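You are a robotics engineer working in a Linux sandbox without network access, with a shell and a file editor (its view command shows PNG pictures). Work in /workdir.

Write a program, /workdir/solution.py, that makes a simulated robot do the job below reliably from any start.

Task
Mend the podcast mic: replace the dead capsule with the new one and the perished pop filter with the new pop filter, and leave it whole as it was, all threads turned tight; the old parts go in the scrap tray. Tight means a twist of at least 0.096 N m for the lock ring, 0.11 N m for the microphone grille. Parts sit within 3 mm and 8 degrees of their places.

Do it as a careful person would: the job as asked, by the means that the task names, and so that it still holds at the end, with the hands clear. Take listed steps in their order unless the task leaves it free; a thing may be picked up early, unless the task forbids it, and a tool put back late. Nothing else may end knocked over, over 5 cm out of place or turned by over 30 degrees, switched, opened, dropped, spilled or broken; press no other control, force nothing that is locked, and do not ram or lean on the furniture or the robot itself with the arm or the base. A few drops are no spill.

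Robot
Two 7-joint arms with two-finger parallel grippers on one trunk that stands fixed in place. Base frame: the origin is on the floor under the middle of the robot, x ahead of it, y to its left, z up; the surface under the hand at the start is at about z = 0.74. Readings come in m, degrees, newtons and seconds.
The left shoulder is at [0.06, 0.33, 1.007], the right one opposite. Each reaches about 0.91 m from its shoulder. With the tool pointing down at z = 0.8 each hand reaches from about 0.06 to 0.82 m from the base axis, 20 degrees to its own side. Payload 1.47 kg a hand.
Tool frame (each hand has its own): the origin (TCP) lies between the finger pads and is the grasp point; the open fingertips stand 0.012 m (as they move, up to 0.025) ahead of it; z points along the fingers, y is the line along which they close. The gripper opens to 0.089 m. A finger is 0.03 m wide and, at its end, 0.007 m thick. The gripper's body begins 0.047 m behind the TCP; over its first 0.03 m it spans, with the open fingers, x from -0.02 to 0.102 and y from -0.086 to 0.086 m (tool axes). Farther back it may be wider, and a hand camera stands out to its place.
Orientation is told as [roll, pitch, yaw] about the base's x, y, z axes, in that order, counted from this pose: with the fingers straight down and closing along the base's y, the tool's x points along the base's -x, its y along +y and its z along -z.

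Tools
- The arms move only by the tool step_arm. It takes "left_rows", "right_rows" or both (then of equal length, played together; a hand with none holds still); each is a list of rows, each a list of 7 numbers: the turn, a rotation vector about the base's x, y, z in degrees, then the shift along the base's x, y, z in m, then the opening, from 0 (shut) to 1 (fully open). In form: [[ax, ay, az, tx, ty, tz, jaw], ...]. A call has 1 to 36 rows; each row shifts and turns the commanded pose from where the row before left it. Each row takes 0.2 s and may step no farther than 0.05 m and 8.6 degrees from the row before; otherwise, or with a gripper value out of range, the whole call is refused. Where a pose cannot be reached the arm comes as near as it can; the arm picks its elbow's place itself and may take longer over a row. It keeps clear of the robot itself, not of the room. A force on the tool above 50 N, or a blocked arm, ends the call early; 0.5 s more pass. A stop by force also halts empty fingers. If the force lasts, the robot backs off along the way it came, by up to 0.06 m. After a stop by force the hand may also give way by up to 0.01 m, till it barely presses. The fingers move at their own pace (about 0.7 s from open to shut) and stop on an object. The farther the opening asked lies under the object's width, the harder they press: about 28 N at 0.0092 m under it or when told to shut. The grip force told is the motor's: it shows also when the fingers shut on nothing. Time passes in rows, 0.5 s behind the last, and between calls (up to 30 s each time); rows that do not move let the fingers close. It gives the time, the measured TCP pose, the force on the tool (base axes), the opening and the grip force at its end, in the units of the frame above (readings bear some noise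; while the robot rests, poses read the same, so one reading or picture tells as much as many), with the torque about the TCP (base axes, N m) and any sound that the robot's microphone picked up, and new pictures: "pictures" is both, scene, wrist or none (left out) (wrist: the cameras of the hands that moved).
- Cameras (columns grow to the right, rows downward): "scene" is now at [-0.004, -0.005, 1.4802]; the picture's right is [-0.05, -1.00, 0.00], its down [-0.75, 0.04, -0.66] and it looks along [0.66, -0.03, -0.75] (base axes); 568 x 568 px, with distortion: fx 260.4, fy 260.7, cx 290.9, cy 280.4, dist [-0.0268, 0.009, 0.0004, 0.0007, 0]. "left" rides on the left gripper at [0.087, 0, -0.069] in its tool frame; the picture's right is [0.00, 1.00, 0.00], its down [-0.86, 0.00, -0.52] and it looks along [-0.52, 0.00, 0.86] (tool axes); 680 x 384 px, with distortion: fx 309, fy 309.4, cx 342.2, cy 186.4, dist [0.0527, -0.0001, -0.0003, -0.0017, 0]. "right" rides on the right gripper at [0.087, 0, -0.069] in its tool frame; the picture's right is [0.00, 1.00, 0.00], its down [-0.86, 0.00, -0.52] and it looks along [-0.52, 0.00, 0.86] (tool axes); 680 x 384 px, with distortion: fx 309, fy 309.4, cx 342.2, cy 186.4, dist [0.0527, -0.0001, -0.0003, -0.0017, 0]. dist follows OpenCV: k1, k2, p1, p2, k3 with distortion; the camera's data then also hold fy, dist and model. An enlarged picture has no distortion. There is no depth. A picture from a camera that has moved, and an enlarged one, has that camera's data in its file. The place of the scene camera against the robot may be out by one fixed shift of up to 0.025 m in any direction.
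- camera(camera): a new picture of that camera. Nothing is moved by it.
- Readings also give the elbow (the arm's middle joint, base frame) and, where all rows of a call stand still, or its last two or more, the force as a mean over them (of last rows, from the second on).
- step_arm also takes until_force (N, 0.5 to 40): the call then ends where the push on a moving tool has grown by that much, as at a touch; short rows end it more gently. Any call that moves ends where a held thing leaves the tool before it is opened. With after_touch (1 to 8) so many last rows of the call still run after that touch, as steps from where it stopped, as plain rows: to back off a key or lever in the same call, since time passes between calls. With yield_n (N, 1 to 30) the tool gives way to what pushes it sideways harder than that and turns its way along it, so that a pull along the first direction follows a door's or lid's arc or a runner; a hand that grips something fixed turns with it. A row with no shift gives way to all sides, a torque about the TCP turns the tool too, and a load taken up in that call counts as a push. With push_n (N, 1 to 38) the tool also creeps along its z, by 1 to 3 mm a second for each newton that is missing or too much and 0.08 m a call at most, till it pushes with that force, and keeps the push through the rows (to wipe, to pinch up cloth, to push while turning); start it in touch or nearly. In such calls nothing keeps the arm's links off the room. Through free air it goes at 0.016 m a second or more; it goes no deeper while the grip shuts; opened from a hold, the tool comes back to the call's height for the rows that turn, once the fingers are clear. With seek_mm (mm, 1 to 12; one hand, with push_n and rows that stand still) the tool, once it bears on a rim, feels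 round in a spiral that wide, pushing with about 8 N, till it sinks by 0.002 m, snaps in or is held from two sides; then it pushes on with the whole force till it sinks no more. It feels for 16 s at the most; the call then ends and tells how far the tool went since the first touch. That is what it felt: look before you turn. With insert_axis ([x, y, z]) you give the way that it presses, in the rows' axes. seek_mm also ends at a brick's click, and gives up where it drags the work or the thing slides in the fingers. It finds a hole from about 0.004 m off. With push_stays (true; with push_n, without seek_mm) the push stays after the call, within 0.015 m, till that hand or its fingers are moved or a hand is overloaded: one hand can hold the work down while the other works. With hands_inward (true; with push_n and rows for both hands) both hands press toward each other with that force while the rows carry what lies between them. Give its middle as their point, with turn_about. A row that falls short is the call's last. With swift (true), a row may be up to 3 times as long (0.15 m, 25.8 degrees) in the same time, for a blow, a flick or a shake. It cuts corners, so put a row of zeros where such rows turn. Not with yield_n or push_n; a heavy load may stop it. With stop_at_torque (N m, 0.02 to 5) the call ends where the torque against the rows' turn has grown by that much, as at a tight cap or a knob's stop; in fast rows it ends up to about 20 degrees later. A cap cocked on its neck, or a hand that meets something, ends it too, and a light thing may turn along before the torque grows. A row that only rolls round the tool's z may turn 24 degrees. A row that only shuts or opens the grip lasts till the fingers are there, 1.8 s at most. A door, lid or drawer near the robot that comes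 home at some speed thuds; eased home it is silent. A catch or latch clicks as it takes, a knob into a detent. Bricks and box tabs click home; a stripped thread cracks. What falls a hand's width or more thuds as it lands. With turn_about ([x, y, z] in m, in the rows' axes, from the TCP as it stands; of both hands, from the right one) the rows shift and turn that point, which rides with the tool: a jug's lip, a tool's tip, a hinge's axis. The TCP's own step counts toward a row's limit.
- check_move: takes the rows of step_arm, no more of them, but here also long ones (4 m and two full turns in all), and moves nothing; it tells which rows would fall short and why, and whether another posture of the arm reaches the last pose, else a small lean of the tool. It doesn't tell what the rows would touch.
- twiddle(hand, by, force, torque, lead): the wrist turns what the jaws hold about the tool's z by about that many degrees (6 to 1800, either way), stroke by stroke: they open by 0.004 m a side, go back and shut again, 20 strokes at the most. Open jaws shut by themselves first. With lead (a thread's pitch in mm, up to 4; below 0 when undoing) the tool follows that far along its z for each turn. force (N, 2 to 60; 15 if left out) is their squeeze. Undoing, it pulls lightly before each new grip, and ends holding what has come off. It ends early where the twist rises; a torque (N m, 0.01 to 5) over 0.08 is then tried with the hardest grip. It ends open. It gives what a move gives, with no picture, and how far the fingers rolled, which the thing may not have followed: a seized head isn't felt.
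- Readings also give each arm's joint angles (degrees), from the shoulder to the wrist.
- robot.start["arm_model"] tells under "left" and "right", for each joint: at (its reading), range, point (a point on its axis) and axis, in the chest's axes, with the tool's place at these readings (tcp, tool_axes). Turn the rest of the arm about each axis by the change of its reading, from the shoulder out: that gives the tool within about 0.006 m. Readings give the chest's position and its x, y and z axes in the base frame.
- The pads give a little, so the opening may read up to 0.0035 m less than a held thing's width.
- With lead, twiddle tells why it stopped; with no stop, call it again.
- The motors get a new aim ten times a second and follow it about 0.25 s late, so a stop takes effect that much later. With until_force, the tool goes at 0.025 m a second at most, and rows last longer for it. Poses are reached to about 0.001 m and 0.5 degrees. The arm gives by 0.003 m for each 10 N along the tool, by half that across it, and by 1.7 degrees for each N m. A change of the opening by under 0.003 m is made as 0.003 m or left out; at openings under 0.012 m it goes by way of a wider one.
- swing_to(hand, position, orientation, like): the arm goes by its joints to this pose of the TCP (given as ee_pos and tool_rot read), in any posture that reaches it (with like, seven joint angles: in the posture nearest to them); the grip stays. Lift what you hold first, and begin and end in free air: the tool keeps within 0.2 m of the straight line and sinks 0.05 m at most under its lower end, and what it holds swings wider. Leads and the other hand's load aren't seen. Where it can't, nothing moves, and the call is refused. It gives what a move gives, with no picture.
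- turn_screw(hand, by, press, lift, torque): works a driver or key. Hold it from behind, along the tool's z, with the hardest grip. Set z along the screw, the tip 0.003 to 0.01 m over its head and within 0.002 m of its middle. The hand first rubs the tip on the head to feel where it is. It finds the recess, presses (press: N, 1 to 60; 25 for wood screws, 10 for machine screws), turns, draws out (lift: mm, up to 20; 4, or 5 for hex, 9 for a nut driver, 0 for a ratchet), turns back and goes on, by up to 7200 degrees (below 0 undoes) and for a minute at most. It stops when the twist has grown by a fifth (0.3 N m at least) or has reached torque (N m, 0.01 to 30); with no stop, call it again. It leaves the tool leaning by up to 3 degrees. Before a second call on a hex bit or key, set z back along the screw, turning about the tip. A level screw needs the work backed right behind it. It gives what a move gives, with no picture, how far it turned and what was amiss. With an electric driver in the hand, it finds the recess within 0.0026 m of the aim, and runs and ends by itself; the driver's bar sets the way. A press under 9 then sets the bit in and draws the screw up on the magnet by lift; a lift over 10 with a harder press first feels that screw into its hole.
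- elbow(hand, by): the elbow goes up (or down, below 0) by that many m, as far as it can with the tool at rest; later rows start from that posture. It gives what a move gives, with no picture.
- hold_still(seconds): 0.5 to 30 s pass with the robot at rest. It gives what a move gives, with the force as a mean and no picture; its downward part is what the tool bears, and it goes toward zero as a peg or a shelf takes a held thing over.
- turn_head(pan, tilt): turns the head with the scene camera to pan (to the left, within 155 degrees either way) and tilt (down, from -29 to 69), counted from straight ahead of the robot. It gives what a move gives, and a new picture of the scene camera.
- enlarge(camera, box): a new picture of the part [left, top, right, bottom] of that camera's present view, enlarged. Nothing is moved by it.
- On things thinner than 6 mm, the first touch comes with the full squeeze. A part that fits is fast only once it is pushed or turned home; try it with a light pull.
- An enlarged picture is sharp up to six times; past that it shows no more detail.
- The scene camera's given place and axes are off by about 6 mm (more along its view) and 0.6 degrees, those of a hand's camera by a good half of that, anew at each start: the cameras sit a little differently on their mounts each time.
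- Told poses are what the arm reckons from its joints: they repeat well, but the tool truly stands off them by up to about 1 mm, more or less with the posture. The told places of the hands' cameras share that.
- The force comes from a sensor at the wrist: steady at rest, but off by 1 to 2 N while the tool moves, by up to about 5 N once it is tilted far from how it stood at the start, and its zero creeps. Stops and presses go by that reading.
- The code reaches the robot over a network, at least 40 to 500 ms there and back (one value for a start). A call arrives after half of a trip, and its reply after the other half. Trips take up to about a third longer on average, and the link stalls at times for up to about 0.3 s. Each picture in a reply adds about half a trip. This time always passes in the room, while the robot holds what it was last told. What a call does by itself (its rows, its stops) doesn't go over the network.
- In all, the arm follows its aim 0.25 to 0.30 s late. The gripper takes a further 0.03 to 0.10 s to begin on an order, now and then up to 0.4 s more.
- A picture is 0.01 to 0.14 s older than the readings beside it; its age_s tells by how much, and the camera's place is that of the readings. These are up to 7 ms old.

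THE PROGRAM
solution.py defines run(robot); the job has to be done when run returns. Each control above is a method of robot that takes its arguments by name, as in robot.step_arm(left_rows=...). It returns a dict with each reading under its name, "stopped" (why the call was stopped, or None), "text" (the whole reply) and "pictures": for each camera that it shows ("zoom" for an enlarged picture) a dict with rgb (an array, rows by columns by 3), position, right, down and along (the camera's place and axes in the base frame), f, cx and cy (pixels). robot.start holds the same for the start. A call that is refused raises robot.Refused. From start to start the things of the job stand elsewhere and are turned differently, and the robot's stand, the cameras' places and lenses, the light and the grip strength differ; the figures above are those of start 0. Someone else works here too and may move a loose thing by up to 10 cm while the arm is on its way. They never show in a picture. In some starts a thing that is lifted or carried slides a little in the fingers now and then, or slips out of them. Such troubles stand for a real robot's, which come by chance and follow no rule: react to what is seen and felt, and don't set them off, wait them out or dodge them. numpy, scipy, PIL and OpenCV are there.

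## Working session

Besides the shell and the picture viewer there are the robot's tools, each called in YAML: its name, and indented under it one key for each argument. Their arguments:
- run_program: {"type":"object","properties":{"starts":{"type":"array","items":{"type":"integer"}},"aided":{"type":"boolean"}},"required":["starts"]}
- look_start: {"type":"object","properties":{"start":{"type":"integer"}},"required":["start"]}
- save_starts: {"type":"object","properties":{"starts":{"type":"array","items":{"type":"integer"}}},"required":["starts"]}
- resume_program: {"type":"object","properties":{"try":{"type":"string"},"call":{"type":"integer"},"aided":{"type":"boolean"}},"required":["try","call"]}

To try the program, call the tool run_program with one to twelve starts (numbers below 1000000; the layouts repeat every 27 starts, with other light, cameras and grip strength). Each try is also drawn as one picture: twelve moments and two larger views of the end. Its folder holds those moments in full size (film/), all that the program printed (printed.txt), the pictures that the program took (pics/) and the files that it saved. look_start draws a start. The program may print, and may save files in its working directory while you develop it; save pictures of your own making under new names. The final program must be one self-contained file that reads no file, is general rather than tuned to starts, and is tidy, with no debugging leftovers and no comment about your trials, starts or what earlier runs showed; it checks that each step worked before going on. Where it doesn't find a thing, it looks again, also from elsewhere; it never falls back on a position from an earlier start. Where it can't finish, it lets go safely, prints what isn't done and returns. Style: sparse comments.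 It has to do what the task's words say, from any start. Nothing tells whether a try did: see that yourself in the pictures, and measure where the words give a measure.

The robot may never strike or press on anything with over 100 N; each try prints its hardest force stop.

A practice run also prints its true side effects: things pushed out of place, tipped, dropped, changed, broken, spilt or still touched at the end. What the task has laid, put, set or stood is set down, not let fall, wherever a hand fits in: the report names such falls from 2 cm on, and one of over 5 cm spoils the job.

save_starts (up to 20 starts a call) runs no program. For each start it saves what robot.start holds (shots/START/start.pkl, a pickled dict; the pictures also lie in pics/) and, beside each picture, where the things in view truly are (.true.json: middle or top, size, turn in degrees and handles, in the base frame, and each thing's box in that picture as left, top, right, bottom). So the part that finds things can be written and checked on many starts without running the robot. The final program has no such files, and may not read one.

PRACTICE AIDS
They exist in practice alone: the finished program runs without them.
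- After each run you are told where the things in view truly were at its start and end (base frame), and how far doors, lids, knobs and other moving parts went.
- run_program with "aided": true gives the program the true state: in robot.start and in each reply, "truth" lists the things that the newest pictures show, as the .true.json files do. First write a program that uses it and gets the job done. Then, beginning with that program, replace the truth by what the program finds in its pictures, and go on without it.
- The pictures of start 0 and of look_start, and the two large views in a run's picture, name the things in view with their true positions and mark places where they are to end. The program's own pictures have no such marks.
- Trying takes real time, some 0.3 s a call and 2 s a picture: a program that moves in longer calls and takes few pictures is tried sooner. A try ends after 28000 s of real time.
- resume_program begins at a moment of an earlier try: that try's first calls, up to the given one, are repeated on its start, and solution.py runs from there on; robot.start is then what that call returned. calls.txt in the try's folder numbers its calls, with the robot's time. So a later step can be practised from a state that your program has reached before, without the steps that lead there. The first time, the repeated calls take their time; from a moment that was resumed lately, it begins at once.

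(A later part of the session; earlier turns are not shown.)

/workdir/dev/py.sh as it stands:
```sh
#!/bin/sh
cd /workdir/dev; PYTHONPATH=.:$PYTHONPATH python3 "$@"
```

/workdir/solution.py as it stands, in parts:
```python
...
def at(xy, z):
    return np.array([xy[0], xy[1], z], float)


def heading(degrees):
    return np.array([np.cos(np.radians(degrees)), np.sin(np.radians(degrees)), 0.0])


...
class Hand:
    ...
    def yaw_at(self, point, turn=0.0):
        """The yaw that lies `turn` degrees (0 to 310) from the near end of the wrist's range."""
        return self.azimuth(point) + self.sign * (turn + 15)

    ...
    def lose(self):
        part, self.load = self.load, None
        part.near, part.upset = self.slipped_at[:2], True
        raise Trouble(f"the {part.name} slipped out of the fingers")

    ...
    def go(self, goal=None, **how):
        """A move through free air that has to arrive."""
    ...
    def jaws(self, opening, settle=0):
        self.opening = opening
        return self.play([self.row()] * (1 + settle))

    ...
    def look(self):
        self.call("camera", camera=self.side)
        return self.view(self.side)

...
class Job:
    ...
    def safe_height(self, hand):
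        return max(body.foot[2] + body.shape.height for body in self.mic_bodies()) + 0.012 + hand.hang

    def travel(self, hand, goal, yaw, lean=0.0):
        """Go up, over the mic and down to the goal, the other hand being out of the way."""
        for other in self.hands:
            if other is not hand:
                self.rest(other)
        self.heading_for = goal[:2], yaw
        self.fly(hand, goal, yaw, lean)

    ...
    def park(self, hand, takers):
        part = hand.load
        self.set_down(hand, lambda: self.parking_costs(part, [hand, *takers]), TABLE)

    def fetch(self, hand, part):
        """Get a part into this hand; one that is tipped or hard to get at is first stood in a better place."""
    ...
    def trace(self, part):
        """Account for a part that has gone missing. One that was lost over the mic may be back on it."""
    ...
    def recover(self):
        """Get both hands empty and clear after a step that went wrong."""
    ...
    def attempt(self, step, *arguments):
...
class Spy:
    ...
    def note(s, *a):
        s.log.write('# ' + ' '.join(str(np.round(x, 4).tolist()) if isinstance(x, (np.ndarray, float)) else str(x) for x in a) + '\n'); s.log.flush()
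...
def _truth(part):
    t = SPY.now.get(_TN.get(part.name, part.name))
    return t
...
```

```bash
cd /workdir/dev; cat p1_base.py shapes.py p3_hand.py
```

```text
"""Mend the podcast mic: strip it, scrap the old capsule and pop filter, rebuild it with the new ones."""
from dataclasses import dataclass
from itertools import product

import cv2
import numpy as np
from scipy import ndimage
from scipy.optimize import least_squares
from scipy.spatial import ConvexHull
from scipy.spatial.transform import Rotation

TABLE = 0.74
BOARD = TABLE + 0.006
STAND_TOP = TABLE + 0.0112
TRAY_FLOOR, TRAY_RIM = TABLE + 0.004, TABLE + 0.025
FULL_OPENING = 0.089
SHOULDER = {"left": np.array([0.06, 0.33, 1.007]), "right": np.array([0.06, -0.33, 1.007])}
UP = np.array([0.0, 0.0, 1.0])
LEVEL = np.eye(3)[:2]
GRID_STEP = 0.003
GRID = np.stack(np.meshgrid(np.arange(0.27, 0.90, GRID_STEP), np.arange(-0.63, 0.63, GRID_STEP), indexing="ij"), -1)
BLACK = 12
TRAY_SIZE = np.array([0.15, 0.12])
TRAY_COLOUR = (1.1, 0.1, -0.65)
AHEAD, BACK = 25.0, -60.0  # the farthest the hand can lean close over the table


class Trouble(Exception):
    """A step that cannot be done."""


def norm(v):
    return float(np.linalg.norm(v))


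def at(xy, z):
    return np.array([xy[0], xy[1], z], float)


def heading(degrees):
    return np.array([np.cos(np.radians(degrees)), np.sin(np.radians(degrees)), 0.0])


def bearing(direction):
    return float(np.degrees(np.arctan2(direction[1], direction[0])))


def wrapped(degrees):
    return (degrees + 180.0) % 360.0 - 180.0


def tool_axes(yaw, lean=0.0, roll=0.0):
    """Fingers down, the camera behind them as seen along yaw; lean points them ahead."""
    return Rotation.from_euler("xyz", [roll, -lean, yaw], degrees=True).as_matrix() @ np.diag([-1.0, 1.0, -1.0])


def fingertip(gap):
    """How far the fingertips stand ahead of the TCP."""
    return np.sqrt(0.055**2 - (gap / 2 - 0.009) ** 2) - 0.030


def finger_points(gap, side):
    """Points round one finger, in the tool's axes."""
    tip = fingertip(gap)
    return np.array([(x, side * (gap / 2 + thickness), z)
                     for z in np.linspace(tip, -0.047, 6) for x in (-0.016, 0, 0.016)
                     for thickness in (0, 0.008 + 0.45 * (tip - z))])


def gripper_points(gap):
    """Points round the fingers, the gripper's body and the wrist, in the tool's axes."""
    body = [(x, y, z) for x in np.linspace(-0.02, 0.102, 6) for y in np.linspace(-0.086, 0.086, 9)
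            for z in (-0.047, -0.077) if x < 0.03 or abs(y) < 0.05]
    rings = [(0.05, -0.07), (0.05, -0.1), (0.05, -0.14), (0.05, -0.18), (0.06, -0.25), (0.12, -0.25)]
    wrist = [at(radius * heading(angle), z) for angle in range(0, 360, 20) for radius, z in rings]
    return np.vstack([finger_points(gap, -1), finger_points(gap, 1), body, wrist])


STAND = Shape((0, 0), (65.5, 0), (65.8, 9.9), (0, 14))
POST = Shape((0, 0), (14.5, 0), (14.5, 58), (0, 58))
NECK = Shape((0, 0), (14.5, 0), (23.6, 28), (0, 28))
HEAD = Shape((11, -9), (23.6, 0), (19.4, 0), (19.3, 6.8), (18.3, 8), (14, 8), (13.9, 23.6), (13, 24.3), (11, 24.1))
FOAM = Shape((0, 48), (23.5, 44), (23.5, 0), (27.4, 0), (28.8, 3.8), (28.9, 39.3), (26.4, 48.6), (21.6, 53), (12, 56),
             (0, 57))
GRILLE = Shape((0, 60), (19.8, 58), (19.8, 0), (23.2, 0), (23.2, 12), (22.8, 12.1), (22.8, 56), (21.3, 62), (17.5, 65),
               (8, 66.7), (0, 67), blur=0.001)
FILTER = Shape((0, 13), (14.1, 13), (14.1, 0), (17.9, 0), (18, 16.9), (16.8, 18), (0, 18))
LOCK = Shape((14.6, 0), (17.3, 0), (17.5, 20.4), (16.6, 21.2), (11.1, 21.1), (11.2, 17.9), (14.6, 17.9))
DAMPER = Shape((10.9, 0), (13.7, 0), (13.8, 8.4), (13.1, 9), (10.9, 9))
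CAP = Shape((0, 7.5), (10.7, 7.5), (10.7, 0), (13.4, 0), (13.5, 9.5), (12.3, 10.6), (0, 10.6))
CAPSULE = Shape((0, 0), (9.2, 0), (10.4, 1.2), (10.4, 14.2), (13.7, 14.2), (13.8, 16.3), (10.5, 16.6), (10.5, 36.3),
                (8.8, 37.7), (8.3, 37.7), (8.3, 37.6), (0, 37.6), lying=99)
FRAME = (STAND, TABLE), (POST, TABLE), (NECK, 0.798), (HEAD, 0.826)  # with the heights of their undersides


@dataclass(eq=False)
class Part:
    name: str
    shape: Shape
    colour: tuple      # log of red by green, of blue by green and of brightness, less the mat's
    seat: float        # height of its underside on the mic
    hold: float        # how far above its underside the TCP grips it
    width: float       # where it is gripped
    squeeze: float     # the opening asked for
    pitch: float = 0.0
    body: Body = None  # where it was last seen, when off the mic
    near: tuple = None  # where to look first, when it has gone missing
    upset: bool = False  # whether it may have fallen over

    @property
    def soft(self):
        return self.shape in (FOAM, FILTER)

    @property
    def wide(self):
        return 2 * self.shape.radius + 0.016

    def surplus(self, body, yaw):
        """By how much it is wider between the fingers than when they hold it by its sides."""
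        endwise = abs(body.axis @ heading(yaw + 90)) > 0.7
        return (self.shape.height - self.width - 0.002 * self.soft) * endwise

    def grip(self, body, yaw, lean, aside=0.0):
        """Where the TCP goes to grip it as it rests; a tipped part so that the fingers allow tipping it on."""
        surplus = self.surplus(body, yaw)
        lowest = body.bottom + 0.001 - (finger_points(self.width + surplus, 1) @ tool_axes(yaw, lean)[2]).min()
        touch, z, behind = body.middle, lowest, 0.014
        if body.posture == "upright":
            z, behind = body.foot[2] + self.hold, 0.02
        elif body.posture == "lying":
            touch = body.middle if surplus else body.foot + (self.hold - 0.012) * body.axis
            z, behind = body.middle[2] + 0.008, 0.028
        return at(touch + (aside - behind * np.sin(np.radians(lean))) * heading(yaw), max(lowest, z))


def parts():
    return (Part("foam windshield", FOAM, (0.33, -1.1, -0.25), 0.846, 0.028, 0.0554, 0.0554),
            Part("grille", GRILLE, (0.08, 0.05, -0.2), 0.826, 0.047, 0.045, 0.039, pitch=0.001),
            Part("perished pop filter", FILTER, (0.3, -0.28, -0.5), 0.865, 0.029, 0.035, 0.0346),
            Part("resonator cap", CAP, (0.09, 0.03, 0.35), 0.8663, 0.0262, 0.0265, 0.021),
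            Part("lock ring", LOCK, (0.08, 0.04, -0.35), 0.844, 0.0265, 0.034, 0.028, pitch=0.00125),
            Part("damping ring", DAMPER, (-0.5, -0.39, -0.6), 0.8526, 0.0265, 0.0273, 0.022),
            Part("dead capsule", CAPSULE, (0.13, 0.03, -0.85), 0.836, 0.044, 0.0208, 0.014),
            Part("new capsule", CAPSULE, (0.47, -1.0, -0.7), 0.836, 0.044, 0.0208, 0.014),
            Part("new pop filter", FILTER, (-0.36, 0.45, -0.5), 0.865, 0.029, 0.035, 0.0346))


@dataclass
class Way:
    """A pose of the hand at a part on the table."""
    tcp: np.ndarray
    yaw: float
    lean: float
    opening: float
    aside: float = 0.0  # how far off the middle of the pads the part is


class Hand:
    """One arm. It keeps track of the commanded pose, from which the rows are counted."""

    def __init__(self, robot, side):
        self.robot, self.side = robot, side
        self.sign = 1 if side == "left" else -1
        self.reply = {**robot.start, **robot.camera(camera=side)}
        self.lens = self.reply["pictures"][side]
        self.mount = ((self.lens["position"] - self.position) @ self.axes,
                      self.axes.T @ np.column_stack([self.lens[k] for k in ("right", "down", "along")]))
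        self.opening = self.gap
        self.correction = np.zeros(5)
        self.mat = None
        self.load = self.held = self.held_gap = self.slipped_at = None
        self.resting = False
        self.take_bearings()

    def read(self, name):
        return np.array(self.reply[f"{self.side}_{name}"], float)

    @property
    def position(self):
        return self.read("ee_pos")

    @property
    def axes(self):
        roll, pitch, yaw = self.read("tool_rot")
        return tool_axes(yaw, -pitch, roll)

    @property
    def gap(self):
        return float(self.read("finger_gap"))

    def take_bearings(self):
        _, pitch, yaw = self.read("tool_rot")
        self.aim, self.aim_axes, self.readings = self.position, self.axes, 1
        by_wrist = self.yaw_at(self.aim, self.read("joint angles")[6] + 165)
        self.yaw, self.lean = by_wrist + wrapped(yaw - by_wrist), -float(np.round(pitch))

    def azimuth(self, point):
        return bearing(point[:2] - SHOULDER[self.side][:2])

    def yaw_at(self, point, turn=0.0):
        """The yaw that lies `turn` degrees (0 to 310) from the near end of the wrist's range."""
        return self.azimuth(point) + self.sign * (turn + 15)

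    def nearest_yaw(self, yaw, point):
        """The yaw within the wrist's range that points most nearly this way."""
        turn = (self.sign * (yaw - self.yaw_at(point)) + 30) % 360 - 30
        return self.yaw_at(point, np.clip(turn, -15, 315))

    def spare_reach(self, point, yaw=0.0, lean=0.0):
        z = tool_axes(yaw, lean)[:, 2]
        to_flange = point - 0.247 * z - SHOULDER[self.side]
        along = to_flange @ z
        return 0.641 - np.hypot(along, np.sqrt((to_flange**2).sum(-1) - along**2) - 0.076)

    def within_reach(self, point, yaw=0.0, lean=0.0):
        while self.spare_reach(point, yaw, lean) < 0:
            point = point - 0.004 * heading(self.azimuth(point))
        return point

    def take(self, part, body):
        """Note that the fingers hold this part, which is now there."""
        self.load, self.held_gap, self.slipped_at = part, self.gap, self.position
        self.held = Body(body.shape, (body.foot - self.position) @ self.axes, body.axis @ self.axes)

    def lose(self):
        part, self.load = self.load, None
        part.near, part.upset = self.slipped_at[:2], True
        raise Trouble(f"the {part.name} slipped out of the fingers")

    @property
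    def carried(self):
        return Body(self.held.shape, self.position + self.axes @ self.held.foot, self.axes @ self.held.axis)

    @property
    def hang(self):
        """How far the fingers and what they hold reach below the TCP."""
        return max(0.025, self.position[2] - self.carried.bottom) if self.load else 0.025

    @property
    def release(self):
        """The opening that lets go of the held part."""
        return 0.012 + (self.gap if abs(self.held.axis[1]) > 0.7 else 2 * self.load.shape.radius)

    @property
    def setting_lean(self):
        """The lean at which the held part is upright, or else as much nearer to that as it can rest."""
        if abs(self.held.axis[1]) > 0.7:
            return 0.0
        leans = wrapped(bearing(-self.held.axis[[2, 0]]) + np.array([0, 90, -90, 180]))
        lean = next(lean for lean in leans if BACK - 18 < lean < AHEAD + 8)
        return float(np.clip(5 * round(lean / 5), BACK, AHEAD))

    @property
    def low(self):
        """The height of the TCP below which it might meet a part standing on the table."""
        return TABLE + GRILLE.height + 0.005 + self.hang

    def call(self, control, **arguments):
        try:
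            self.reply = {**self.reply, **getattr(self.robot, control)(**arguments)}
        except self.robot.Refused as refusal:
            raise Trouble(f"the robot refused a call: {refusal}") from None
        return self.reply["stopped"]

    def play(self, rows, **options):
        for first in range(0, len(rows), 36):
            part = [[float(v) for v in row] for row in rows[first:first + 36]]
            if self.call("step_arm", **{f"{self.side}_rows": part}, **options):
                break
        return self.reply["stopped"]

    def row(self, turn=(0, 0, 0), shift=(0, 0, 0)):
        return [*turn, *shift, min(1.0, max(0.0, self.opening / FULL_OPENING))]

    def turn_to(self, axes):
        turn = Rotation.from_matrix(axes @ self.aim_axes.T).as_rotvec(degrees=True)
        self.aim_axes = axes
        return turn

    def rows_to(self, point, yaw, lean, step, roll):
        only_roll = abs(lean) + abs(self.lean) < 0.01 and norm(point - self.aim) < 0.003
        angle = np.hypot(yaw - self.yaw, lean - self.lean)
        count = int(max(1, np.ceil(norm(point - self.aim) / step), np.ceil(angle / (roll if only_roll else 8))))
        rows, origin = [], self.aim
        for share in np.arange(1, count + 1) / count:
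            shift = np.round(origin + share * (point - origin) - self.aim, 4)  # rows count in tenths of a mm
            axes = tool_axes(self.yaw + share * (yaw - self.yaw), self.lean + share * (lean - self.lean))
            rows.append(self.row(self.turn_to(axes), shift))
            self.aim = self.aim + shift
        self.yaw, self.lean = yaw, lean
        return rows

    def trim(self):
        """Rows that take out what the orientation has drifted."""
        turn = self.turn_to(tool_axes(self.yaw, self.lean))
        count = int(np.ceil(norm(turn) / 8)) if norm(turn) > 0.005 else 0
        return [self.row(turn / max(count, 1))] * count

    def move(self, point=None, yaw=None, lean=None, step=0.035, roll=23.5, settle=0, **options):
        """Go straight to a pose; tells why it stopped, if it did."""
        pose = [now if new is None else new for new, now in ((point, self.aim), (yaw, self.yaw), (lean, self.lean))]
        for _ in range(6):
            stopped = self.play(self.trim() + self.rows_to(*pose, step, roll) + [self.row()] * settle, **options)
            if stopped or norm(self.position - self.aim) > 0.005:
                self.restart()
            loosened = "left the tool" in str(stopped)  # a light grip can set this off and yet hold
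            if loosened:
                self.slipped_at = self.position
            if self.load and not self.load.soft and self.gap < min(self.held_gap - 0.003, self.opening + 0.002):
                self.lose()
            if not loosened:
                break
        return stopped

    def restart(self):
        """After a stop the rows count from where the tool is."""
        self.yaw += wrapped(self.read("tool_rot")[2] - self.yaw)
        self.aim, self.aim_axes, self.readings = self.position, self.axes, 0
        if abs(self.lean + self.read("tool_rot")[1]) > 6:
            self.lean = -float(self.read("tool_rot")[1])

    def go(self, goal=None, **how):
        """A move through free air that has to arrive."""
        goal = np.array(self.aim if goal is None else goal, float)
        stopped = self.move(goal, **how)
        if not stopped and norm(self.position - goal) > 0.005:
            stopped = self.move(goal, **how)
        if stopped or norm(self.position - goal) > 0.005:
            raise Trouble(f"the {self.side} hand did not get to {np.round(goal, 3)}")
        drift = Rotation.from_matrix(self.axes @ self.aim_axes.T).as_rotvec() * [1, 1, 0]
        if norm(self.position - self.aim) > 0.0015 or norm(drift) > 0.009:
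            self.readings = 0
        self.readings += 1
        gain = max(0.12, 1 / (self.readings + 0.3))
        self.aim = self.aim + gain * (self.position - self.aim)
        self.aim_axes = Rotation.from_rotvec(gain * drift).as_matrix() @ self.aim_axes

    def raise_elbow(self):
        """Rolling the wrist swings the elbow aside, in the end up to a joint's limit."""
        if abs((self.read("elbow") - SHOULDER[self.side]) @ heading(self.azimuth(self.aim) + 90)) > 0.08:
            self.call("elbow", hand=self.side, by=0.3)
            self.restart()

    def lower(self, z, force, xy=None, step=0.005):
        """Go down to z by feel; tells whether something was touched."""
        return bool(self.move(at(self.aim if xy is None else xy, z), step=step, until_force=force))

    def jaws(self, opening, settle=0):
        self.opening = opening
        return self.play([self.row()] * (1 + settle))

    def view(self, picture):
        return View(self.reply["pictures"][picture], self.position, self.axes, self.gap, self.mount, self.correction)

    def look(self):
        self.call("camera", camera=self.side)
        return self.view(self.side)

    def zoom(self, point, radius):
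        """An enlarged picture of what lies within radius of a point."""
        lens = self.lens
        height, width = lens["rgb"].shape[:2]
        x, y, z = ((point - self.position) @ self.axes - self.mount[0] - self.correction[:3]) @ self.mount[1]
        middle = np.array([lens["cx"], lens["cy"]]) + lens["f"] * np.array([x, y]) / max(z, 0.03)
        half = np.clip(lens["f"] * radius / max(z, 0.03), 32, height / 2) * np.array([width / height, 1])
        middle = np.clip(middle, half, [width, height] - half)
        self.call("enlarge", camera=self.side, box=[int(v) for v in (*(middle - half), *(middle + half))])
        return self.view("zoom")
```

```bash
cd /workdir/dev; cat p2_vision.py
```

```text
class Shape:
    """A round body, given by its cross-section: (radius, height) in mm, anticlockwise."""

    CELL = 0.00025

    def __init__(self, *corners, blur=0.0002, lying=90):
        self.corners = np.array(corners, float) / 1000
        self.radius, self.height = self.corners.max(0)
        self.blur, self.lying = blur, lying
        sides = np.roll(self.corners, -1, 0) - self.corners
        self.normals = sides[:, ::-1] * [1, -1] / np.linalg.norm(sides, axis=1, keepdims=True)
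        section = np.zeros((int(self.height / self.CELL) + 4, int(self.radius / self.CELL) + 4), np.uint8)
        cv2.fillPoly(section, [np.round(self.corners / self.CELL).astype(np.int32) + [0, 1]], 1)
        self.section = cv2.erode(section, np.ones((3, 3), np.uint8)) > 0

    def holds(self, points):
        """Which points, given in the body's own axes, lie inside it."""
        rows, columns = self.section.shape
        r = np.round(np.hypot(points[..., 0], points[..., 1]) / self.CELL).astype(int)
        z = np.round(points[..., 2] / self.CELL).astype(int) + 1
        return self.section[np.clip(z, 0, rows - 1), np.minimum(r, columns - 1)]

    def edges(self, eye, spacing):
        """Points and tangents of the rims and outlines that face the eye."""
        points, tangents = [], []
        distance, facing = np.hypot(*eye[:2]), np.arctan2(eye[1], eye[0])
        for i, (r, z) in enumerate(self.corners):
            before, after = self.normals[i - 1], self.normals[i]
            r2, z2 = self.corners[(i + 1) % len(self.corners)]
            if r > 0:
                angles = np.arange(0, 2 * np.pi, spacing / r)
                seen = [n[0] * (distance * np.cos(angles - facing) - r) + n[1] * (eye[2] - z) > 0
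                        for n in (before, after)]
                crease = before @ after < (0.8 if max(abs(before[0]), abs(after[0])) > 0.97 else 0.5)
                angles = angles[seen[0] | seen[1] if crease else seen[0] ^ seen[1]]
                points += [(r * np.cos(a), r * np.sin(a), z) for a in angles]
                tangents += [(-np.sin(a), np.cos(a), 0) for a in angles]
            grazing = (r - after[1] * (eye[2] - z) / after[0]) / distance if after[0] > 0.05 else 2
            if abs(grazing) < 1 and r + r2 > 0:
                count = int(np.hypot(r2 - r, z2 - z) / spacing + 0.5)
                for a in facing + np.arccos(grazing) * np.array([1, -1]):
                    first, last = at(r * heading(np.degrees(a)), z), at(r2 * heading(np.degrees(a)), z2)
                    points += [first + (k + 0.5) / count * (last - first) for k in range(count)]
                    tangents += [(last - first) / norm(last - first)] * count
        return np.array(points), np.array(tangents)


@dataclass
class Body:
    """A shape at a place: the middle of its underside and the direction of its axis."""
    shape: Shape
    foot: np.ndarray
    axis: np.ndarray = None

    def __post_init__(self):
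        self.axis = UP if self.axis is None else self.axis / norm(self.axis)
        across = np.cross(self.axis, [0.6, 0.8, 0.0] if abs(self.axis[2]) > 0.3 else UP)
        across /= norm(across)
        self.axes = np.column_stack([across, np.cross(self.axis, across), self.axis])

    @property
    def middle(self):
        return self.foot + self.axis * self.shape.height / 2

    @property
    def tilt(self):
        return float(np.degrees(np.arccos(np.clip(self.axis[2], -1, 1))))

    @property
    def bottom(self):
        return self.skin()[:, 2].min()

    @property
    def on_stand(self):
        return abs(self.bottom - STAND_TOP) < 0.001

    @property
    def posture(self):
        return "upright" if self.tilt < 45 else "lying" if self.tilt < 135 else "flipped"

    @property
    def swivel(self):
        """The axes about which it can be turned as it rests, and look different."""
        return [UP] if self.posture == "lying" else []

    def holds(self, points):
        return self.shape.holds((points - self.foot) @ self.axes)

    def distance(self, points):
        """From the nearest of the points to the cylinder round it."""
        x, y, z = ((points - self.middle) @ self.axes).T
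        beyond = np.maximum([np.hypot(x, y) - self.shape.radius, np.abs(z) - self.shape.height / 2], 0)
        return float(np.hypot(*beyond).min())

    def skin(self, grown=0.0, shares=(0.0,)):
        """Points all round it: on its rims, or at these shares of the way from each rim to the next."""
        corners, angles = self.shape.corners, np.linspace(0, 2 * np.pi, 16, endpoint=False)
        sides = np.roll(corners, -1, 0) - corners
        wide = (np.linalg.norm(sides, axis=1) > 0.0025) | (shares == (0.0,))
        r, z = np.concatenate([(corners + s * sides + grown * self.shape.normals)[wide] for s in shares]).T
        local = np.stack([np.outer(r, np.cos(angles)), np.outer(r, np.sin(angles)), np.outer(z, np.ones(16))], -1)
        return self.foot + local.reshape(-1, 3) @ self.axes.T

    def shifted(self, shift):
        return Body(self.shape, self.foot + shift, self.axis)


def at_rest(shape, xy, level, axis=UP):
    """A body with its middle over xy, in the posture of rest that is nearest to this axis."""
    tilt = np.radians(min((0, shape.lying, 180), key=lambda tilt: abs(np.cos(np.radians(tilt)) - axis[2])))
    body = Body(shape, np.zeros(3), np.sin(tilt) * heading(bearing(axis)) + np.cos(tilt) * UP)
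    return body.shifted(at(xy[:2] - body.middle[:2], level - body.bottom))


class View:
    """A hand camera's picture, freed of distortion, with the camera's corrected place."""

    def __init__(self, picture, tcp, tool, gap, mount, correction):
        self.tcp, self.tool, self.gap, self.mount = tcp, tool, gap, mount
        self.focal = np.array([picture["f"], picture.get("fy", picture["f"])])
        self.centre = np.array([picture["cx"], picture["cy"]])
        self.rgb = np.ascontiguousarray(picture["rgb"])
        if picture.get("dist") is not None:
            lens = np.array([[self.focal[0], 0, self.centre[0]], [0, self.focal[1], self.centre[1]], [0, 0, 1]])
            maps = cv2.initUndistortRectifyMap(lens, np.array(picture["dist"], float), None, lens,
                                               self.rgb.shape[1::-1], cv2.CV_32FC1)
            self.rgb = cv2.remap(self.rgb, *maps, cv2.INTER_LINEAR, borderMode=cv2.BORDER_REPLICATE)
        self.log = np.log(self.rgb.astype(np.float32) + BLACK)
        red, green, blue = np.moveaxis(cv2.GaussianBlur(self.log, (0, 0), 1.0), -1, 0)
        fine, coarse = (cv2.GaussianBlur(self.log.mean(2), (0, 0), sigma) for sigma in (0.7, 3))
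        grain = cv2.GaussianBlur(np.abs(fine - coarse), (0, 0), 6)
        self.colours = np.dstack([red - green, blue - green, (red + green + blue) / 3, grain])
        self.slopes = {}
        self.correct(correction)

    def correct(self, correction):
        place, axes = self.mount
        self.eye = self.tcp + self.tool @ (place + correction[:3])
        self.axes = self.tool @ Rotation.from_rotvec([*correction[3:5], 0]).as_matrix() @ axes

    def project(self, points):
        local = (points - self.eye) @ self.axes
        return local[..., :2] / np.maximum(local[..., 2:], 1e-3) * self.focal + self.centre

    def scale(self, point):
        """Pixels per metre at a point."""
        return self.focal[0] / max((point - self.eye) @ self.axes[:, 2], 1e-3)

    def inside(self, pixels, margin=3):
        return np.all((pixels >= margin) & (pixels < np.array(self.rgb.shape[1::-1]) - margin), -1)

    def sample(self, points, hiding=()):
        """Colour and grain at the points; not a number where the fingers or these bodies are in front."""
        hidden = np.zeros(self.rgb.shape[:2], np.uint8)
        fingers = [self.tcp + finger_points(self.gap, side) @ self.tool.T for side in (-1, 1)]
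        for skin in fingers + [body.skin(0.003) for body in hiding]:
            skin = skin[(skin - self.eye) @ self.axes[:, 2] > 0.02]
            if len(skin) > 2:
                cv2.fillConvexPoly(hidden, cv2.convexHull(self.project(skin).astype(np.int32)), 1)
        pixels = np.round(self.project(points))
        inside = self.inside(pixels)
        column, row = np.moveaxis(pixels * inside[..., None], -1, 0).astype(int)
        seen = inside & (cv2.dilate(hidden, np.ones((7, 7), np.uint8))[row, column] == 0)
        return np.where(seen[..., None], self.colours[row, column], np.nan)

    def colours_of(self, body, others=()):
        points = body.skin(0.0002, (0.25, 0.5, 0.75))
        colours = self.sample(points[self.clear(points, [body, *others])])
        return colours[~np.isnan(colours[:, 0])]

    def in_fingers(self, points):
        x, y, z = np.moveaxis((points - self.tcp) @ self.tool, -1, 0)
        behind_tip = fingertip(self.gap) + 0.001 - z
        outside = np.abs(y) - self.gap / 2
        return ((behind_tip > 0) & (np.abs(x) < 0.0165 + 0.03 * (behind_tip > 0.055))
                & (outside > -0.0006) & (outside < 0.009 + 0.45 * behind_tip))

    def clear(self, points, bodies):
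        """Which points are hidden neither by the bodies nor by the fingers."""
        rays = self.eye - points
        lengths = np.linalg.norm(rays, axis=1, keepdims=True)
        steps = np.r_[np.arange(0.0005, 0.02, 0.0007), np.arange(0.02, lengths.max() - 0.05, 0.0025)]
        way = points[:, None] + (rays / lengths)[:, None] * steps[:, None]
        hidden = self.in_fingers(way)
        for body in bodies:
            if body.distance(way[::8, ::4].reshape(-1, 3)) < 0.015:
                hidden |= body.holds(way)
        return ~hidden.any(1) & self.inside(self.project(points))

    def edges(self, body, others=()):
        """The body's visible edge points, and their normals in the picture."""
        points, tangents = body.shape.edges((self.eye - body.foot) @ body.axes, body.shape.radius / 14)
        points, tangents = body.foot + points @ body.axes.T, tangents @ body.axes.T
        seen = self.clear(points, [body, *others])
        along = self.project(points[seen] + tangents[seen] * 1e-4) - self.project(points[seen])
        return points[seen], along[:, ::-1] * [1, -1] / (np.linalg.norm(along, axis=1, keepdims=True) + 1e-12)

    def slope(self, sigma, meshed):
        """The picture's colour gradients at one sharpness; for meshed things also those of its grain."""
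        if (sigma, meshed) not in self.slopes:
            brightness = self.log.mean(2, keepdims=True)
            layers = [0.7 * brightness, 1.5 * (self.log - brightness)]
            if meshed:
                layers.append(3 * np.abs(brightness - cv2.GaussianBlur(brightness, (0, 0), sigma)[..., None]))
            smooth = cv2.GaussianBlur(np.concatenate(layers, 2), (0, 0), sigma)
            down, right = np.gradient(smooth * 2.5 * sigma, axis=(0, 1))
            products = [right * right, 2 * right * down, down * down]
            self.slopes[sigma, meshed] = np.dstack([p.sum(2) for p in products])
        return self.slopes[sigma, meshed]

    def contrast(self, body, pixels, normals, blur=0.0):
        """How strong an edge with these normals is at these pixels (edge points by places)."""
        sigma = max(1.0, round(2 * max(blur, body.shape.blur) * self.scale(body.middle)) / 2)
        slope = self.slope(sigma, body.shape.blur > 0.0005)
        found = cv2.remap(slope, *np.moveaxis(pixels.astype(np.float32), -1, 0), cv2.INTER_LINEAR)
        nx, ny = normals.T[..., None]
        return np.sqrt(np.maximum(found[..., 0] * nx * nx + found[..., 1] * nx * ny + found[..., 2] * ny * ny, 0))

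    def match(self, body, others, reach):
        """For each edge point, the nearest clear edge of the picture across it."""
        points, normals = self.edges(body, others)
        if len(points) < 12:
            return points[:0], normals[:0], np.zeros(0), np.zeros(0)
        scale = self.scale(body.middle)
        count = int(max(reach * scale, 2.5) * 2) + 1
        offsets = np.arange(-count, count + 1) / 2
        pixels = self.project(points)
        strength = self.contrast(body, pixels[:, None] + normals[:, None] * offsets[:, None], normals)
        left, middle, right = strength[:, :-2], strength[:, 1:-1], strength[:, 2:]
        nearness = np.exp(-2 * (offsets[1:-1] / offsets[-1]) ** 2)
        peaks = np.sqrt(middle) * nearness * ((middle > left) & (middle >= right))
        best = np.arange(len(points)), peaks.argmax(1)
        bend = np.minimum(left[best] - 2 * middle[best] + right[best], -1e-6)
        offset = offsets[1:-1][best[1]] + np.clip((left[best] - right[best]) / bend / 4, -0.25, 0.25)
        weight = np.clip((middle[best] - 0.02) / 0.1, 0, 1) * (peaks[best] > 0)
        return points, normals, (pixels * normals).sum(1) + offset, weight

    def misfit(self, points, normals, target):
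        """Distances from the matched edges, in metres at the points."""
        depth = (points - self.eye) @ self.axes[:, 2]
        return ((self.project(points) * normals).sum(1) - target) * depth / self.focal[0]

    def search(self, body, ways, reach, others=(), count=1):
        """The places, shifted along the ways, where the body's edges fall best on the picture's."""
        points, normals = self.edges(body, others)
        if len(points) < 12:
            return [body]
        half = int(min(reach / 0.0005, 10 if len(ways) > 2 else 25))
        steps = np.linspace(-reach, reach, 2 * half + 1)
        shifts = np.stack(np.meshgrid(*[steps] * len(ways)), -1).reshape(-1, len(ways)) @ np.array(ways)
        strength = self.contrast(body, self.project(points[:, None] + shifts), normals, 0.35 * reach / half)
        score = np.minimum(strength, 0.25).mean(0)
        found = []
        while len(found) < count and score.max() > 0:
            best = shifts[score.argmax()]
            found.append(body.shifted(best))
            score[np.linalg.norm(shifts - best, axis=1) < max(0.003, 3 * reach / half)] = 0
        return found or [body]

    def locate(self, body, ways, reach, others=(), also=(), tilts=(), count=3):
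        """The best fit within reach along the ways; it may also shift along `also` and tilt."""
        fits = [self.fit(b, [*ways, *also], tilts, others) for b in [body] + self.search(body, ways, reach, others, count)]
        return max(fits, key=lambda fit: fit[1] - 2 * norm(fit[0].foot - body.foot))

    def evidence(self, body, others=(), blur=0.0):
        """How much the picture's edges stand out along the body's own, less what chance would give."""
        points, normals = self.edges(body, others)
        if len(points) < 12:
            return -np.inf
        blur = max(blur, body.shape.blur)
        step = max(1.0, blur * self.scale(body.middle))
        offsets = step * (np.array([[-5], [0], [5]]) + [-1, 0, 1]).reshape(-1, 1)
        strength = self.contrast(body, self.project(points)[:, None] + normals[:, None] * offsets, normals, blur)
        before, on, after = strength.reshape(-1, 3, 3).max(2).T
        beside = np.sqrt(before * after)
        return (np.mean((on - beside) / (on + beside + 0.03)) - 0.1) * len(points) ** 0.5

    def recognise(self, body, reach, others=()):
        """In which posture of rest, and where within reach, a body of this shape explains the picture best."""
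        axes = [UP, -UP] + [heading(angle) for angle in range(0, 360, 12)]
        found = [self.search(at_rest(body.shape, body.middle, body.bottom, axis), LEVEL, reach, others, 2)
                 for axis in axes]
        lying = sorted(sum(found[2:], []), key=lambda b: -self.evidence(b, others, 0.0008))
        trials = found[0] + found[1] * (body.shape is not DAMPER) + lying[:6]
        fits = [self.fit(b, LEVEL, b.swivel, others) for b in trials]
        return max(fits, key=lambda fit: self.evidence(fit[0], others) + 0.2 * (fit[0].posture == "upright"))

    def fit(self, body, ways=(), tilts=(), others=()):
        """Refine a body's place along the ways and about the tilt axes; gives it and the share of edges found."""
        ways, tilts = np.reshape(ways, (-1, 3)), np.reshape(tilts, (-1, 3))
        for reach in (0.002, 0.0012, 0.0007):
            points, normals, target, weight = self.match(body, others, max(reach, 1.5 * body.shape.blur))
            if weight.sum() < 8:
                return body, 0.0

            def moved(p, what):
                turn = Rotation.from_rotvec(p[len(ways):] @ tilts / body.shape.radius / 1000)
                return body.middle + turn.apply(what - body.middle) + p[:len(ways)] @ ways / 1000

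            def residuals(p):
                return np.r_[self.misfit(moved(p, points), normals, target) * weight * 1000, 0.03 * p]

            p = least_squares(residuals, np.zeros(len(ways) + len(tilts)), loss="cauchy", f_scale=reach * 300).x
            near = np.exp(-(self.misfit(moved(p, points), normals, target) / (0.0004 + body.shape.blur)) ** 2)
            foot = moved(p, body.foot)
            body = Body(body.shape, foot, moved(p, body.foot + body.axis) - foot)
        return body, float(np.mean(near * np.minimum(2 * weight, 1)))


def calibrate(views, bodies, correction):
    """The camera's mounting error (shift, and tilt against the tool's z) and the bodies' places anew."""
    for reach in (0.003, 0.002, 0.001, 0.0007):
        matches = []
        for view in views:
            view.correct(correction)
            for i, body in enumerate(bodies):
                others = [b for b in bodies if b is not body] + [Body(s, at(body.foot, z)) for s, z in FRAME[1:3]]
                matches.append((view, i, *view.match(body, others, reach)))

        def residuals(p):
            shifts = p[5:].reshape(-1, 2)
            found = [p[:3] / 50, p[3:5] / 15, p[5:] / 1000]
            for view, i, points, normals, target, weight in matches:
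                view.correct(p[:5] / 1000)
                found.append(view.misfit(points + at(shifts[i] / 1000, 0), normals, target) * weight * 1000)
            return np.concatenate(found)

        first = np.r_[correction * 1000, np.zeros(2 * len(bodies))]
        solution = least_squares(residuals, first, loss="cauchy", f_scale=reach * 300)
        correction, shifts = solution.x[:5] / 1000, solution.x[5:].reshape(-1, 2) / 1000
        bodies = [Body(b.shape, b.foot + at(shift, 0)) for b, shift in zip(bodies, shifts)]
    return correction, bodies


def likeness(colours, wanted):
    """0 to 1: how like the wanted colour these are. Both count from the mat's colour."""
    hue = np.array(wanted[:2])
    along = colours[..., :2] @ hue / (hue @ hue)
    aside = np.linalg.norm(colours[..., :2] - along[..., None] * hue, axis=-1) / (0.05 + 0.2 * norm(hue))
    paler = np.maximum(1 - along, (along - 1) / 2) / 0.45
    return np.nan_to_num(np.exp(-(aside**2 + paler**2 + ((colours[..., 2] - wanted[2]) / 0.7) ** 2) ** 2 / 2))


def same_hue(colour, mat, wanted):
    """Whether a colour as sampled, be it in deep shade, is the wanted one."""
    shade = (1 - BLACK / np.exp(mat[2])) / max(0.35, 1 - BLACK / np.exp(colour[2]))
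    hue, wanted = shade * colour[:2] - mat[:2], np.array(wanted[:2])
    along = hue @ wanted / (wanted @ wanted)
    near = min(norm(hue - wanted), norm(colour[:2] - mat[:2] - wanted)) < 0.22
    return near or 0.25 < along < 2.5 and along * norm(wanted) > 0.82 * norm(hue)


def is_mat(colours):
    return (np.abs(colours[..., 0]) < 0.08) & (np.abs(colours[..., 1]) < 0.14) & (np.abs(colours[..., 2] + 0.2) < 0.8)


def is_shade(colours):
    return (np.abs(colours[..., 0]) < 0.2) & (np.abs(colours[..., 1]) < 0.2) & (colours[..., 2] < -0.7)


def mat_colour(views):
    """The commonest colour in the middle of the table."""
    colours = np.vstack([view.sample(grid_at(TABLE)[80:150:2, 60:-60:2]).reshape(-1, 4) for view in views])
    colours = colours[~np.isnan(colours[:, 0])]
    if len(colours) < 200:
        raise Trouble("the table is not in view")
    trials = colours[::len(colours) // 100]
    alike = np.all(np.abs(colours - trials[:, None]) < [0.04, 0.06, 0.4, 1], -1)
    return np.median(colours[alike[alike.sum(1).argmax()]], 0) * [1, 1, 1, 0]


def grid_at(z):
    return np.dstack([GRID, np.full(GRID.shape[:2], z)])


def cells(points):
    """The indices of the grid's cells under these points."""
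    indices = np.round((points[:, :2] - GRID[0, 0]) / GRID_STEP).astype(int)
    return tuple(np.clip(indices, 0, np.array(GRID.shape[:2]) - 1).T)


def spots(view, mat, part, z, hiding=()):
    """Places on the level z that stand out in the part's colour and size, as (score, xy), best first."""
    like = likeness(view.sample(grid_at(z), hiding) - mat, part.colour).astype(np.float32)
    size = part.shape.radius / GRID_STEP
    score = cv2.GaussianBlur(like, (0, 0), 0.6 * size) - 1.3 * cv2.GaussianBlur(like, (0, 0), 2.5 * size)
    peaks = (score == ndimage.maximum_filter(score, int(3 * size))) & (score > 0.1)
    return sorted(zip(score[peaks], GRID[peaks]), key=lambda spot: -spot[0])


def on_its_level(view, mat, body, quality, others):
    """A fit anew: on the mat or on the board, by the colour round the body and by which of them fits better."""
    if body.on_stand:
        return body, quality
    radius = 0.005 + np.linalg.norm((body.skin() - body.middle)[:, :2], axis=1).max()
    ring = np.array([at(body.middle, body.bottom) + radius * heading(a) for a in range(0, 360, 15)])
    warmth = view.sample(ring, [body])[:, 0] - mat[0]
    wood = np.sum(warmth > 0.2) / max(1, np.isfinite(warmth).sum())
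    ray, fits = body.middle - view.eye, []
    for level, share in ((TABLE, 1 - wood), (BOARD, wood)):
        if abs(level - body.bottom) < 0.003:
            fits.append((quality + 0.15 * share, body, quality))
        elif share > 0.1:
            fit = view.fit(body.shifted(ray * (level - body.bottom) / ray[2]), LEVEL, body.swivel, others)
            fits.append((fit[1] + 0.15 * share, *fit))
    return max(fits, key=lambda fit: fit[0])[1:]


@dataclass
class Tray:
    middle: np.ndarray
    long_side: np.ndarray
    doubt: float  # grows with the misfit and the slant of the view

    def inside(self, xy):
        """How far inside its rim."""
        sides = np.array([self.long_side, [-self.long_side[1], self.long_side[0]]])
        return (TRAY_SIZE / 2 - np.abs((xy - self.middle) @ sides.T)).min(-1)

    def outdates(self, other):
        """Whether this sighting is the better one, or shows that the tray was moved."""
        moved = norm(self.middle - other.middle)
        return self.doubt < other.doubt + 0.6 * (moved - 0.01) * (0.01 < moved < 0.14)


def tray_in(view, mat, hiding=()):
    """The scrap tray, a red oblong with mat all round it; or None."""
    colours = view.sample(grid_at(TABLE + 0.018), hiding) - mat
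    labels, count = ndimage.label(ndimage.binary_opening(likeness(colours, TRAY_COLOUR) > 0.2, iterations=2))
    found = []
    for label in range(1, count + 1):
        red = GRID[labels == label].astype(np.float32)
        middle, sides, angle = cv2.minAreaRect(red)
        misfit = norm(np.sort(sides)[::-1] - TRAY_SIZE) + 0.03 * (1 - len(red) * GRID_STEP**2 / np.prod(TRAY_SIZE))
        slant = norm(view.eye[:2] - middle) / (view.eye[2] - TABLE)
        tray = Tray(np.array(middle), heading(angle + 90 * (sides[1] > sides[0]))[:2], misfit + 0.015 * slant)
        around = colours[(np.abs(tray.inside(GRID) + 0.022) < 0.008) & ~np.isnan(colours[..., 0])]
        if tray.doubt < 0.06 and np.sum(is_mat(around) | is_shade(around)) > 0.7 * len(around):
            found.append(tray)
    return min(found, key=lambda tray: tray.doubt, default=None)
```

```bash
cd /workdir/dev; cat build.sh exp.sh res.py drop.sh debug3.py f.sh odd.sh; cat debug2.py
```

```text
#!/bin/sh
# build.sh [dbg]
cd /workdir/dev; cat p1_base.py p2_vision.py shapes.py p3_hand.py p4_job.py > ../solution.py
[ "$1" = dbg ] && cat debug.py debug2.py >> ../solution.py
python3 -m py_compile ../solution.py && wc -l ../solution.py
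#!/bin/sh
# exp.sh RUN CALL <<EOF defining exp(j) : resume state + experiment instead of the steps
cd /workdir/dev; ./build.sh dbg; ./py.sh res.py $1 $2
cat >> ../solution.py <<'E2'
def shots(j, part, tag):
    """pictures of a part from several sides and heights"""
    hand = max(j.hands, key=lambda h: h.spare_reach(part.body.middle)); m = part.body.middle
    for z, turn, reach in ((1.0, 0, .015), (0.83, 20, .012), (0.83, 110, .012), (0.83, 220, .012)):
        j.travel(hand, hand.within_reach(at(m, z)), hand.yaw_at(m, turn))
        if z > .99: hand.look(); SPY.data[-1]['tag'] = 'wide ' + tag + ' ' + part.name
        hand.zoom(m, max(part.shape.radius, part.shape.height / 2) + reach + 0.008)
        SPY.data[-1].update(tag='shot ' + tag + ' ' + part.name, body=_b2(part.body))
    SPY.note('SHOT', tag, part.name, _truth(part) and [_truth(part)[k] for k in ('centre', 'tilt', 'yaw')])
def _xsteps(j):
    _rsteps(j); exp(j); return []
Job.steps = _xsteps
E2
cat >> ../solution.py; python3 -m py_compile ../solution.py
"""res.py RUN CALL : append a resume harness (state saved at that call) to solution.py"""
import sys,glob,pickle,zlib,base64
S=pickle.load(open(sorted(glob.glob('/workdir/runs/%s*/states.pkl'%sys.argv[1]))[-1],'rb'))
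if len(sys.argv)<3: print({k:v[:2] for k,v in S.items()}); sys.exit()
s=S[int(sys.argv[2])]
open('/workdir/solution.py','a').write('''
import zlib as _z, base64 as _64
_STEP, _ARGS, _S = _pickle.loads(_z.decompress(_64.b64decode(%r)))
_steps = Job.steps
def _rsteps(j):
    P = {p.name: p for p in j.parts}; B = lambda p, b: b and Body(p.shape, np.array(b[0]), np.array(b[1]))
    j.mic = np.array(_S['mic']); j.tray = _S['tray'] and Tray(np.array(_S['tray'][1]), np.array(_S['tray'][2]), _S['tray'][0]); j.worker = j.left if _S['worker'] == 'left' else j.right
    j.free = np.unpackbits(np.frombuffer(_S['free'], np.uint8))[:j.free.size].reshape(j.free.shape) > 0
    j.stack = [P[n] for n in _S['stack']]
    for n, (b, near) in _S['parts'].items(): P[n].body = B(P[n], b); P[n].near = None if near is None else np.array(near)
    for h, d in zip(j.hands, _S['hands']):
        h.correction = np.array(d['correction']); h.mat = np.array(d['mat']); h.resting = d['resting']; h.opening = d['opening']
        h.load = d['load'] and P[d['load']]; h.held = B(h.load, d['held']); h.slipped_at = h.position; h.held_gap = h.gap
    steps = _steps(j); i = [(s[1].__name__, [p.name for p in s[2:]]) for s in steps].index((_STEP, _ARGS))
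    return steps[i:i + %d]
Job.steps = _rsteps
'''%(base64.b64encode(zlib.compress(pickle.dumps(s))).decode(), int(sys.argv[3]) if len(sys.argv)>3 else 99))
print(s[:2])
#!/bin/sh
# drop.sh P SEED : debug build with practice drops
cd /workdir/dev; ./build.sh dbg; sed "s/@P@/$1/; s/@S@/$2/" debug3.py >> ../solution.py; python3 -m py_compile ../solution.py

# ---- practice drops: the program opens its own jaws during some carries ----
_P_DROP, _SEED = float('@P@'), int('@S@')
_RNG = None
_take, _play = Hand.take, Hand.play
def _itake(self, part, body):
    global _RNG
    _RNG = _RNG or np.random.default_rng(_SEED + int(1e4 * abs(SPY.start['left_ee_pos'][0])))
    if self.load is None:
        self.fuse = int(_RNG.uniform(2, 24)) if _RNG.random() < _P_DROP * (0.4 if part.upset else 1) else None
    _take(self, part, body)
def _iplay(self, rows, **o):
    if not self.load or getattr(self, 'fuse', None) is None or not any(any(r[:6]) for r in rows): return _play(self, rows, **o)
    if self.fuse >= len(rows):
        self.fuse -= len(rows); return _play(self, rows, **o)
    k, self.fuse = self.fuse, None
    if k and _play(self, rows[:k], **o): return self.reply['stopped']
    SPY.note('DROP', self.load.name, self.position)
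    _play(self, [[0] * 6 + [min(1, (self.gap + 0.012) / 0.089)]]); _play(self, [self.row()])
    self.reply['stopped'] = 'stopped: the held thing left the tool (practice)'
    return self.reply['stopped']
Hand.take, Hand.play = _itake, _iplay
#!/bin/sh
W=500 /workdir/dev/lg.sh $1 $2 $3 | sed -E 's/ j\[[-0-9,]*\]//; s/_iplay<//; s/; the commanded pose[^@]*//; s/EXTRA \{.(left|right) hand out of reach[^@]*//; s/\((left|right) hand\)//' | cut -c1-${4:-200}
#!/bin/sh
# odd.sh RUNPREFIX : unusual notes per run
for d in /workdir/runs/$1*/; do echo "== $(basename $d) $(tail -1 $d/printed.txt)"
awk '/^[0-9]/{n=$1; if($0~/heard/){match($0,/.heard.[^}]*/); print n, substr($0,RSTART,60)}; if($0~/passed its limit|blocked|left the tool/){match($0,/STOP.{0,90}/); print n, substr($0,RSTART,100), substr($0,index($0," @"),60)}} /^# (DROP|SIGHT.* False|INSPECT.* False|ONMIC.* None|!!|Traceback|debug)/{print n, substr($0,1,'${W:-210}')}' $d/log.txt; done

_TN = {'grille': 'microphone grille'}
def _truth(part):
    t = SPY.now.get(_TN.get(part.name, part.name))
    return t
def _wrap(cls, name, after):
    f = getattr(cls, name)
    def g(self, *a, **k):
        try: r = f(self, *a, **k)
        except Trouble as e:
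            SPY.note('!!', name, 'raised', e); raise
        try: after(self, r, *a, **k)
        except Exception as e: SPY.note('debug error', name, repr(e))
        return r
    setattr(cls, name, g)
_Q = []
def _loc(self, r, body, *a, **k): _Q.append('q%.2f d%s t%.1f' % (r[1], np.round((r[0].foot - body.foot) * 1000, 1).tolist(), r[0].tilt))
_wrap(View, 'locate', _loc)
_wrap(View, 'recognise', lambda s, r, body, reach, others=(): _Q.append('REC %s q%.2f e%.1f' % (r[0].posture, r[1], s.evidence(r[0], others))))
def _ll(self, r, hand, view, part, body):
    c = view.colours_of(body, self.in_view(hand, part)) - hand.mat
    _Q.append('col%s n%d %s' % (np.round(np.median(c, 0).astype(float), 2).tolist() if len(c) else None, len(c), r))
_wrap(Job, 'looks_like', _ll)
def _q():
    s = ' | '.join(_Q); _Q.clear(); return s
def _err(part, body):
    t = _truth(part)
    if t is None or body is None: return 'truth? ' + ('unseen' if t is None else str((t['centre'], t['tilt'])))
    return 'err%s tilt%s' % (np.round((body.middle - t['centre']) * 1000, 1).tolist(), t['tilt'])
_wrap(Job, 'sight', lambda s, r, hand, part, *a, **k: SPY.note('SIGHT', part.name, r, part.body.posture, round(bearing(part.body.axis)), part.body.middle, _err(part, part.body), _q()))
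_wrap(Job, 'inspect', lambda s, r, hand: SPY.note('INSPECT', hand.load.name, r, 'held', np.round(hand.held.foot * 1000, 1), _err(hand.load, hand.carried), _q()))
_wrap(Job, 'seen_on_mic', lambda s, r, part, *a: SPY.note('ONMIC', part.name, r, _err(part, s.on_mic(part)), _q()))
def _mic(s):
    t = SPY.now.get('podcast mic'); return 'true %s yaw %s' % (t['centre'], t['yaw']) if t else ''
_wrap(Job, 'go_over_mic', lambda s, r: SPY.note('MIC', s.mic, _mic(s), _q()))
_wrap(Job, 'calibrate', lambda s, r, hand: SPY.note('CALIB', hand.side, hand.correction * 1000, s.mic, _mic(s), _q()))
_wrap(Job, 'survey', lambda s, r: SPY.note('SURVEY mic', s.mic, 'tray', s.tray, *[h.mat.astype(float) for h in s.hands]))
_wrap(Job, 'screw', lambda s, r, part: SPY.note('SCREW', part.name, r))
def _park(s, r, hand, *a):
    SPY.data.append(dict(tag='map', pic=dict(rgb=np.dstack([s.free * np.uint8(200)] * 3)), call=SPY.n))
_wrap(Job, 'park', _park)
_cal = calibrate
def calibrate(*a, **k):
    r = _cal(*a, **k); _Q.append('apart %s' % (np.round((r[1][0].foot - r[1][1].foot)[:2] * 1000, 1))); return r
_att = Job.attempt
def _attempt(self, step, *a):
    SPY.note('==== STEP', step.__name__, *[p.name for p in a], 't', SPY.t, 'call', SPY.n); return _att(self, step, *a)
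Job.attempt = _attempt
_STATES = {}
def _b2(b): return None if b is None else (b.foot.tolist(), b.axis.tolist())
def _state(j):
    return dict(mic=None if j.mic is None else np.array(j.mic).tolist(), tray=j.tray and (float(j.tray.doubt), j.tray.middle.tolist(), j.tray.long_side.tolist()), worker=j.worker and j.worker.side,
        free=np.packbits(j.free).tobytes(), stack=[p.name for p in j.stack], parts={p.name: (_b2(p.body), None if p.near is None else list(p.near)) for p in j.parts},
        hands=[dict(correction=h.correction.tolist(), mat=None if h.mat is None else h.mat.tolist(), resting=h.resting, load=h.load and h.load.name, held=_b2(h.held) if h.load else None, opening=float(h.opening)) for h in j.hands])
_att2 = Job.attempt
def _attempt2(self, step, *a):
    _STATES[SPY.n - 1] = (step.__name__, [p.name for p in a], _state(self)); _pickle.dump(_STATES, open('states.pkl', 'wb'))
    return _att2(self, step, *a)
Job.attempt = _attempt2
```

```bash
cd /workdir/dev
./py.sh res.py 063_start19
./exp.sh 063_start19 218 <<'EOF'
def exp(j):
    hand = j.worker
    for part, r, ang in ((j.damper, .046, 200), (j.cap, .048, 20), (j.lock, .05, 110), (j.new_filter, .05, 290), (j.new_capsule, .045, 160), (j.grille, .052, 250)):
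        try:
            j.attempt(j.fetch, hand, part)
            p = at(j.mic, 0) + r * heading(ang)
            j.travel(hand, at(p, j.safe_height(hand)), hand.yaw_at(j.mic))
            hand.go(at(p, 0.875), until_force=4)
            SPY.note('DROP', part.name, hand.position)
            hand.slipped_at = hand.position
            hand.jaws(hand.gap + 0.012, settle=3)
            try: hand.lose()
            except Trouble: pass
            j.recover()
            hand.look()
            SPY.note('LANDED', part.name, _truth(part) and [_truth(part)[k] for k in ('centre', 'tilt', 'yaw')], 'mic', j.mic)
            def again():
                j.trace(part); j.fetch(hand, part); j.park(hand, [])
            j.attempt(again)
            SPY.note('RECOVERED', part.name, 't', SPY.t)
        except Trouble as e:
            SPY.note('FAILED', part.name, e)
EOF
tail -5 ../solution.py
```

```text
{2: ('get_ready', []), 30: ('take_off', ['foam windshield']), 47: ('take_off', ['grille']), 81: ('take_off', ['perished pop filter']), 100: ('take_off', ['resonator cap']), 117: ('take_off', ['lock ring']), 150: ('take_off', ['damping ring']), 166: ('take_off', ['dead capsule']), 182: ('scrap', ['dead capsule']), 200: ('scrap', ['perished pop filter']), 218: ('put_on', ['new capsule']), 238: ('put_on', ['damping ring']), 255: ('put_on', ['lock ring']), 290: ('put_on', ['resonator cap']), 309: ('put_on', ['new pop filter']), 329: ('put_on', ['grille']), 366: ('put_on', ['foam windshield'])}
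1616 ../solution.py
('put_on', ['new capsule'])
                j.trace(part); j.fetch(hand, part); j.park(hand, [])
            j.attempt(again)
            SPY.note('RECOVERED', part.name, 't', SPY.t)
        except Trouble as e:
            SPY.note('FAILED', part.name, e)
```

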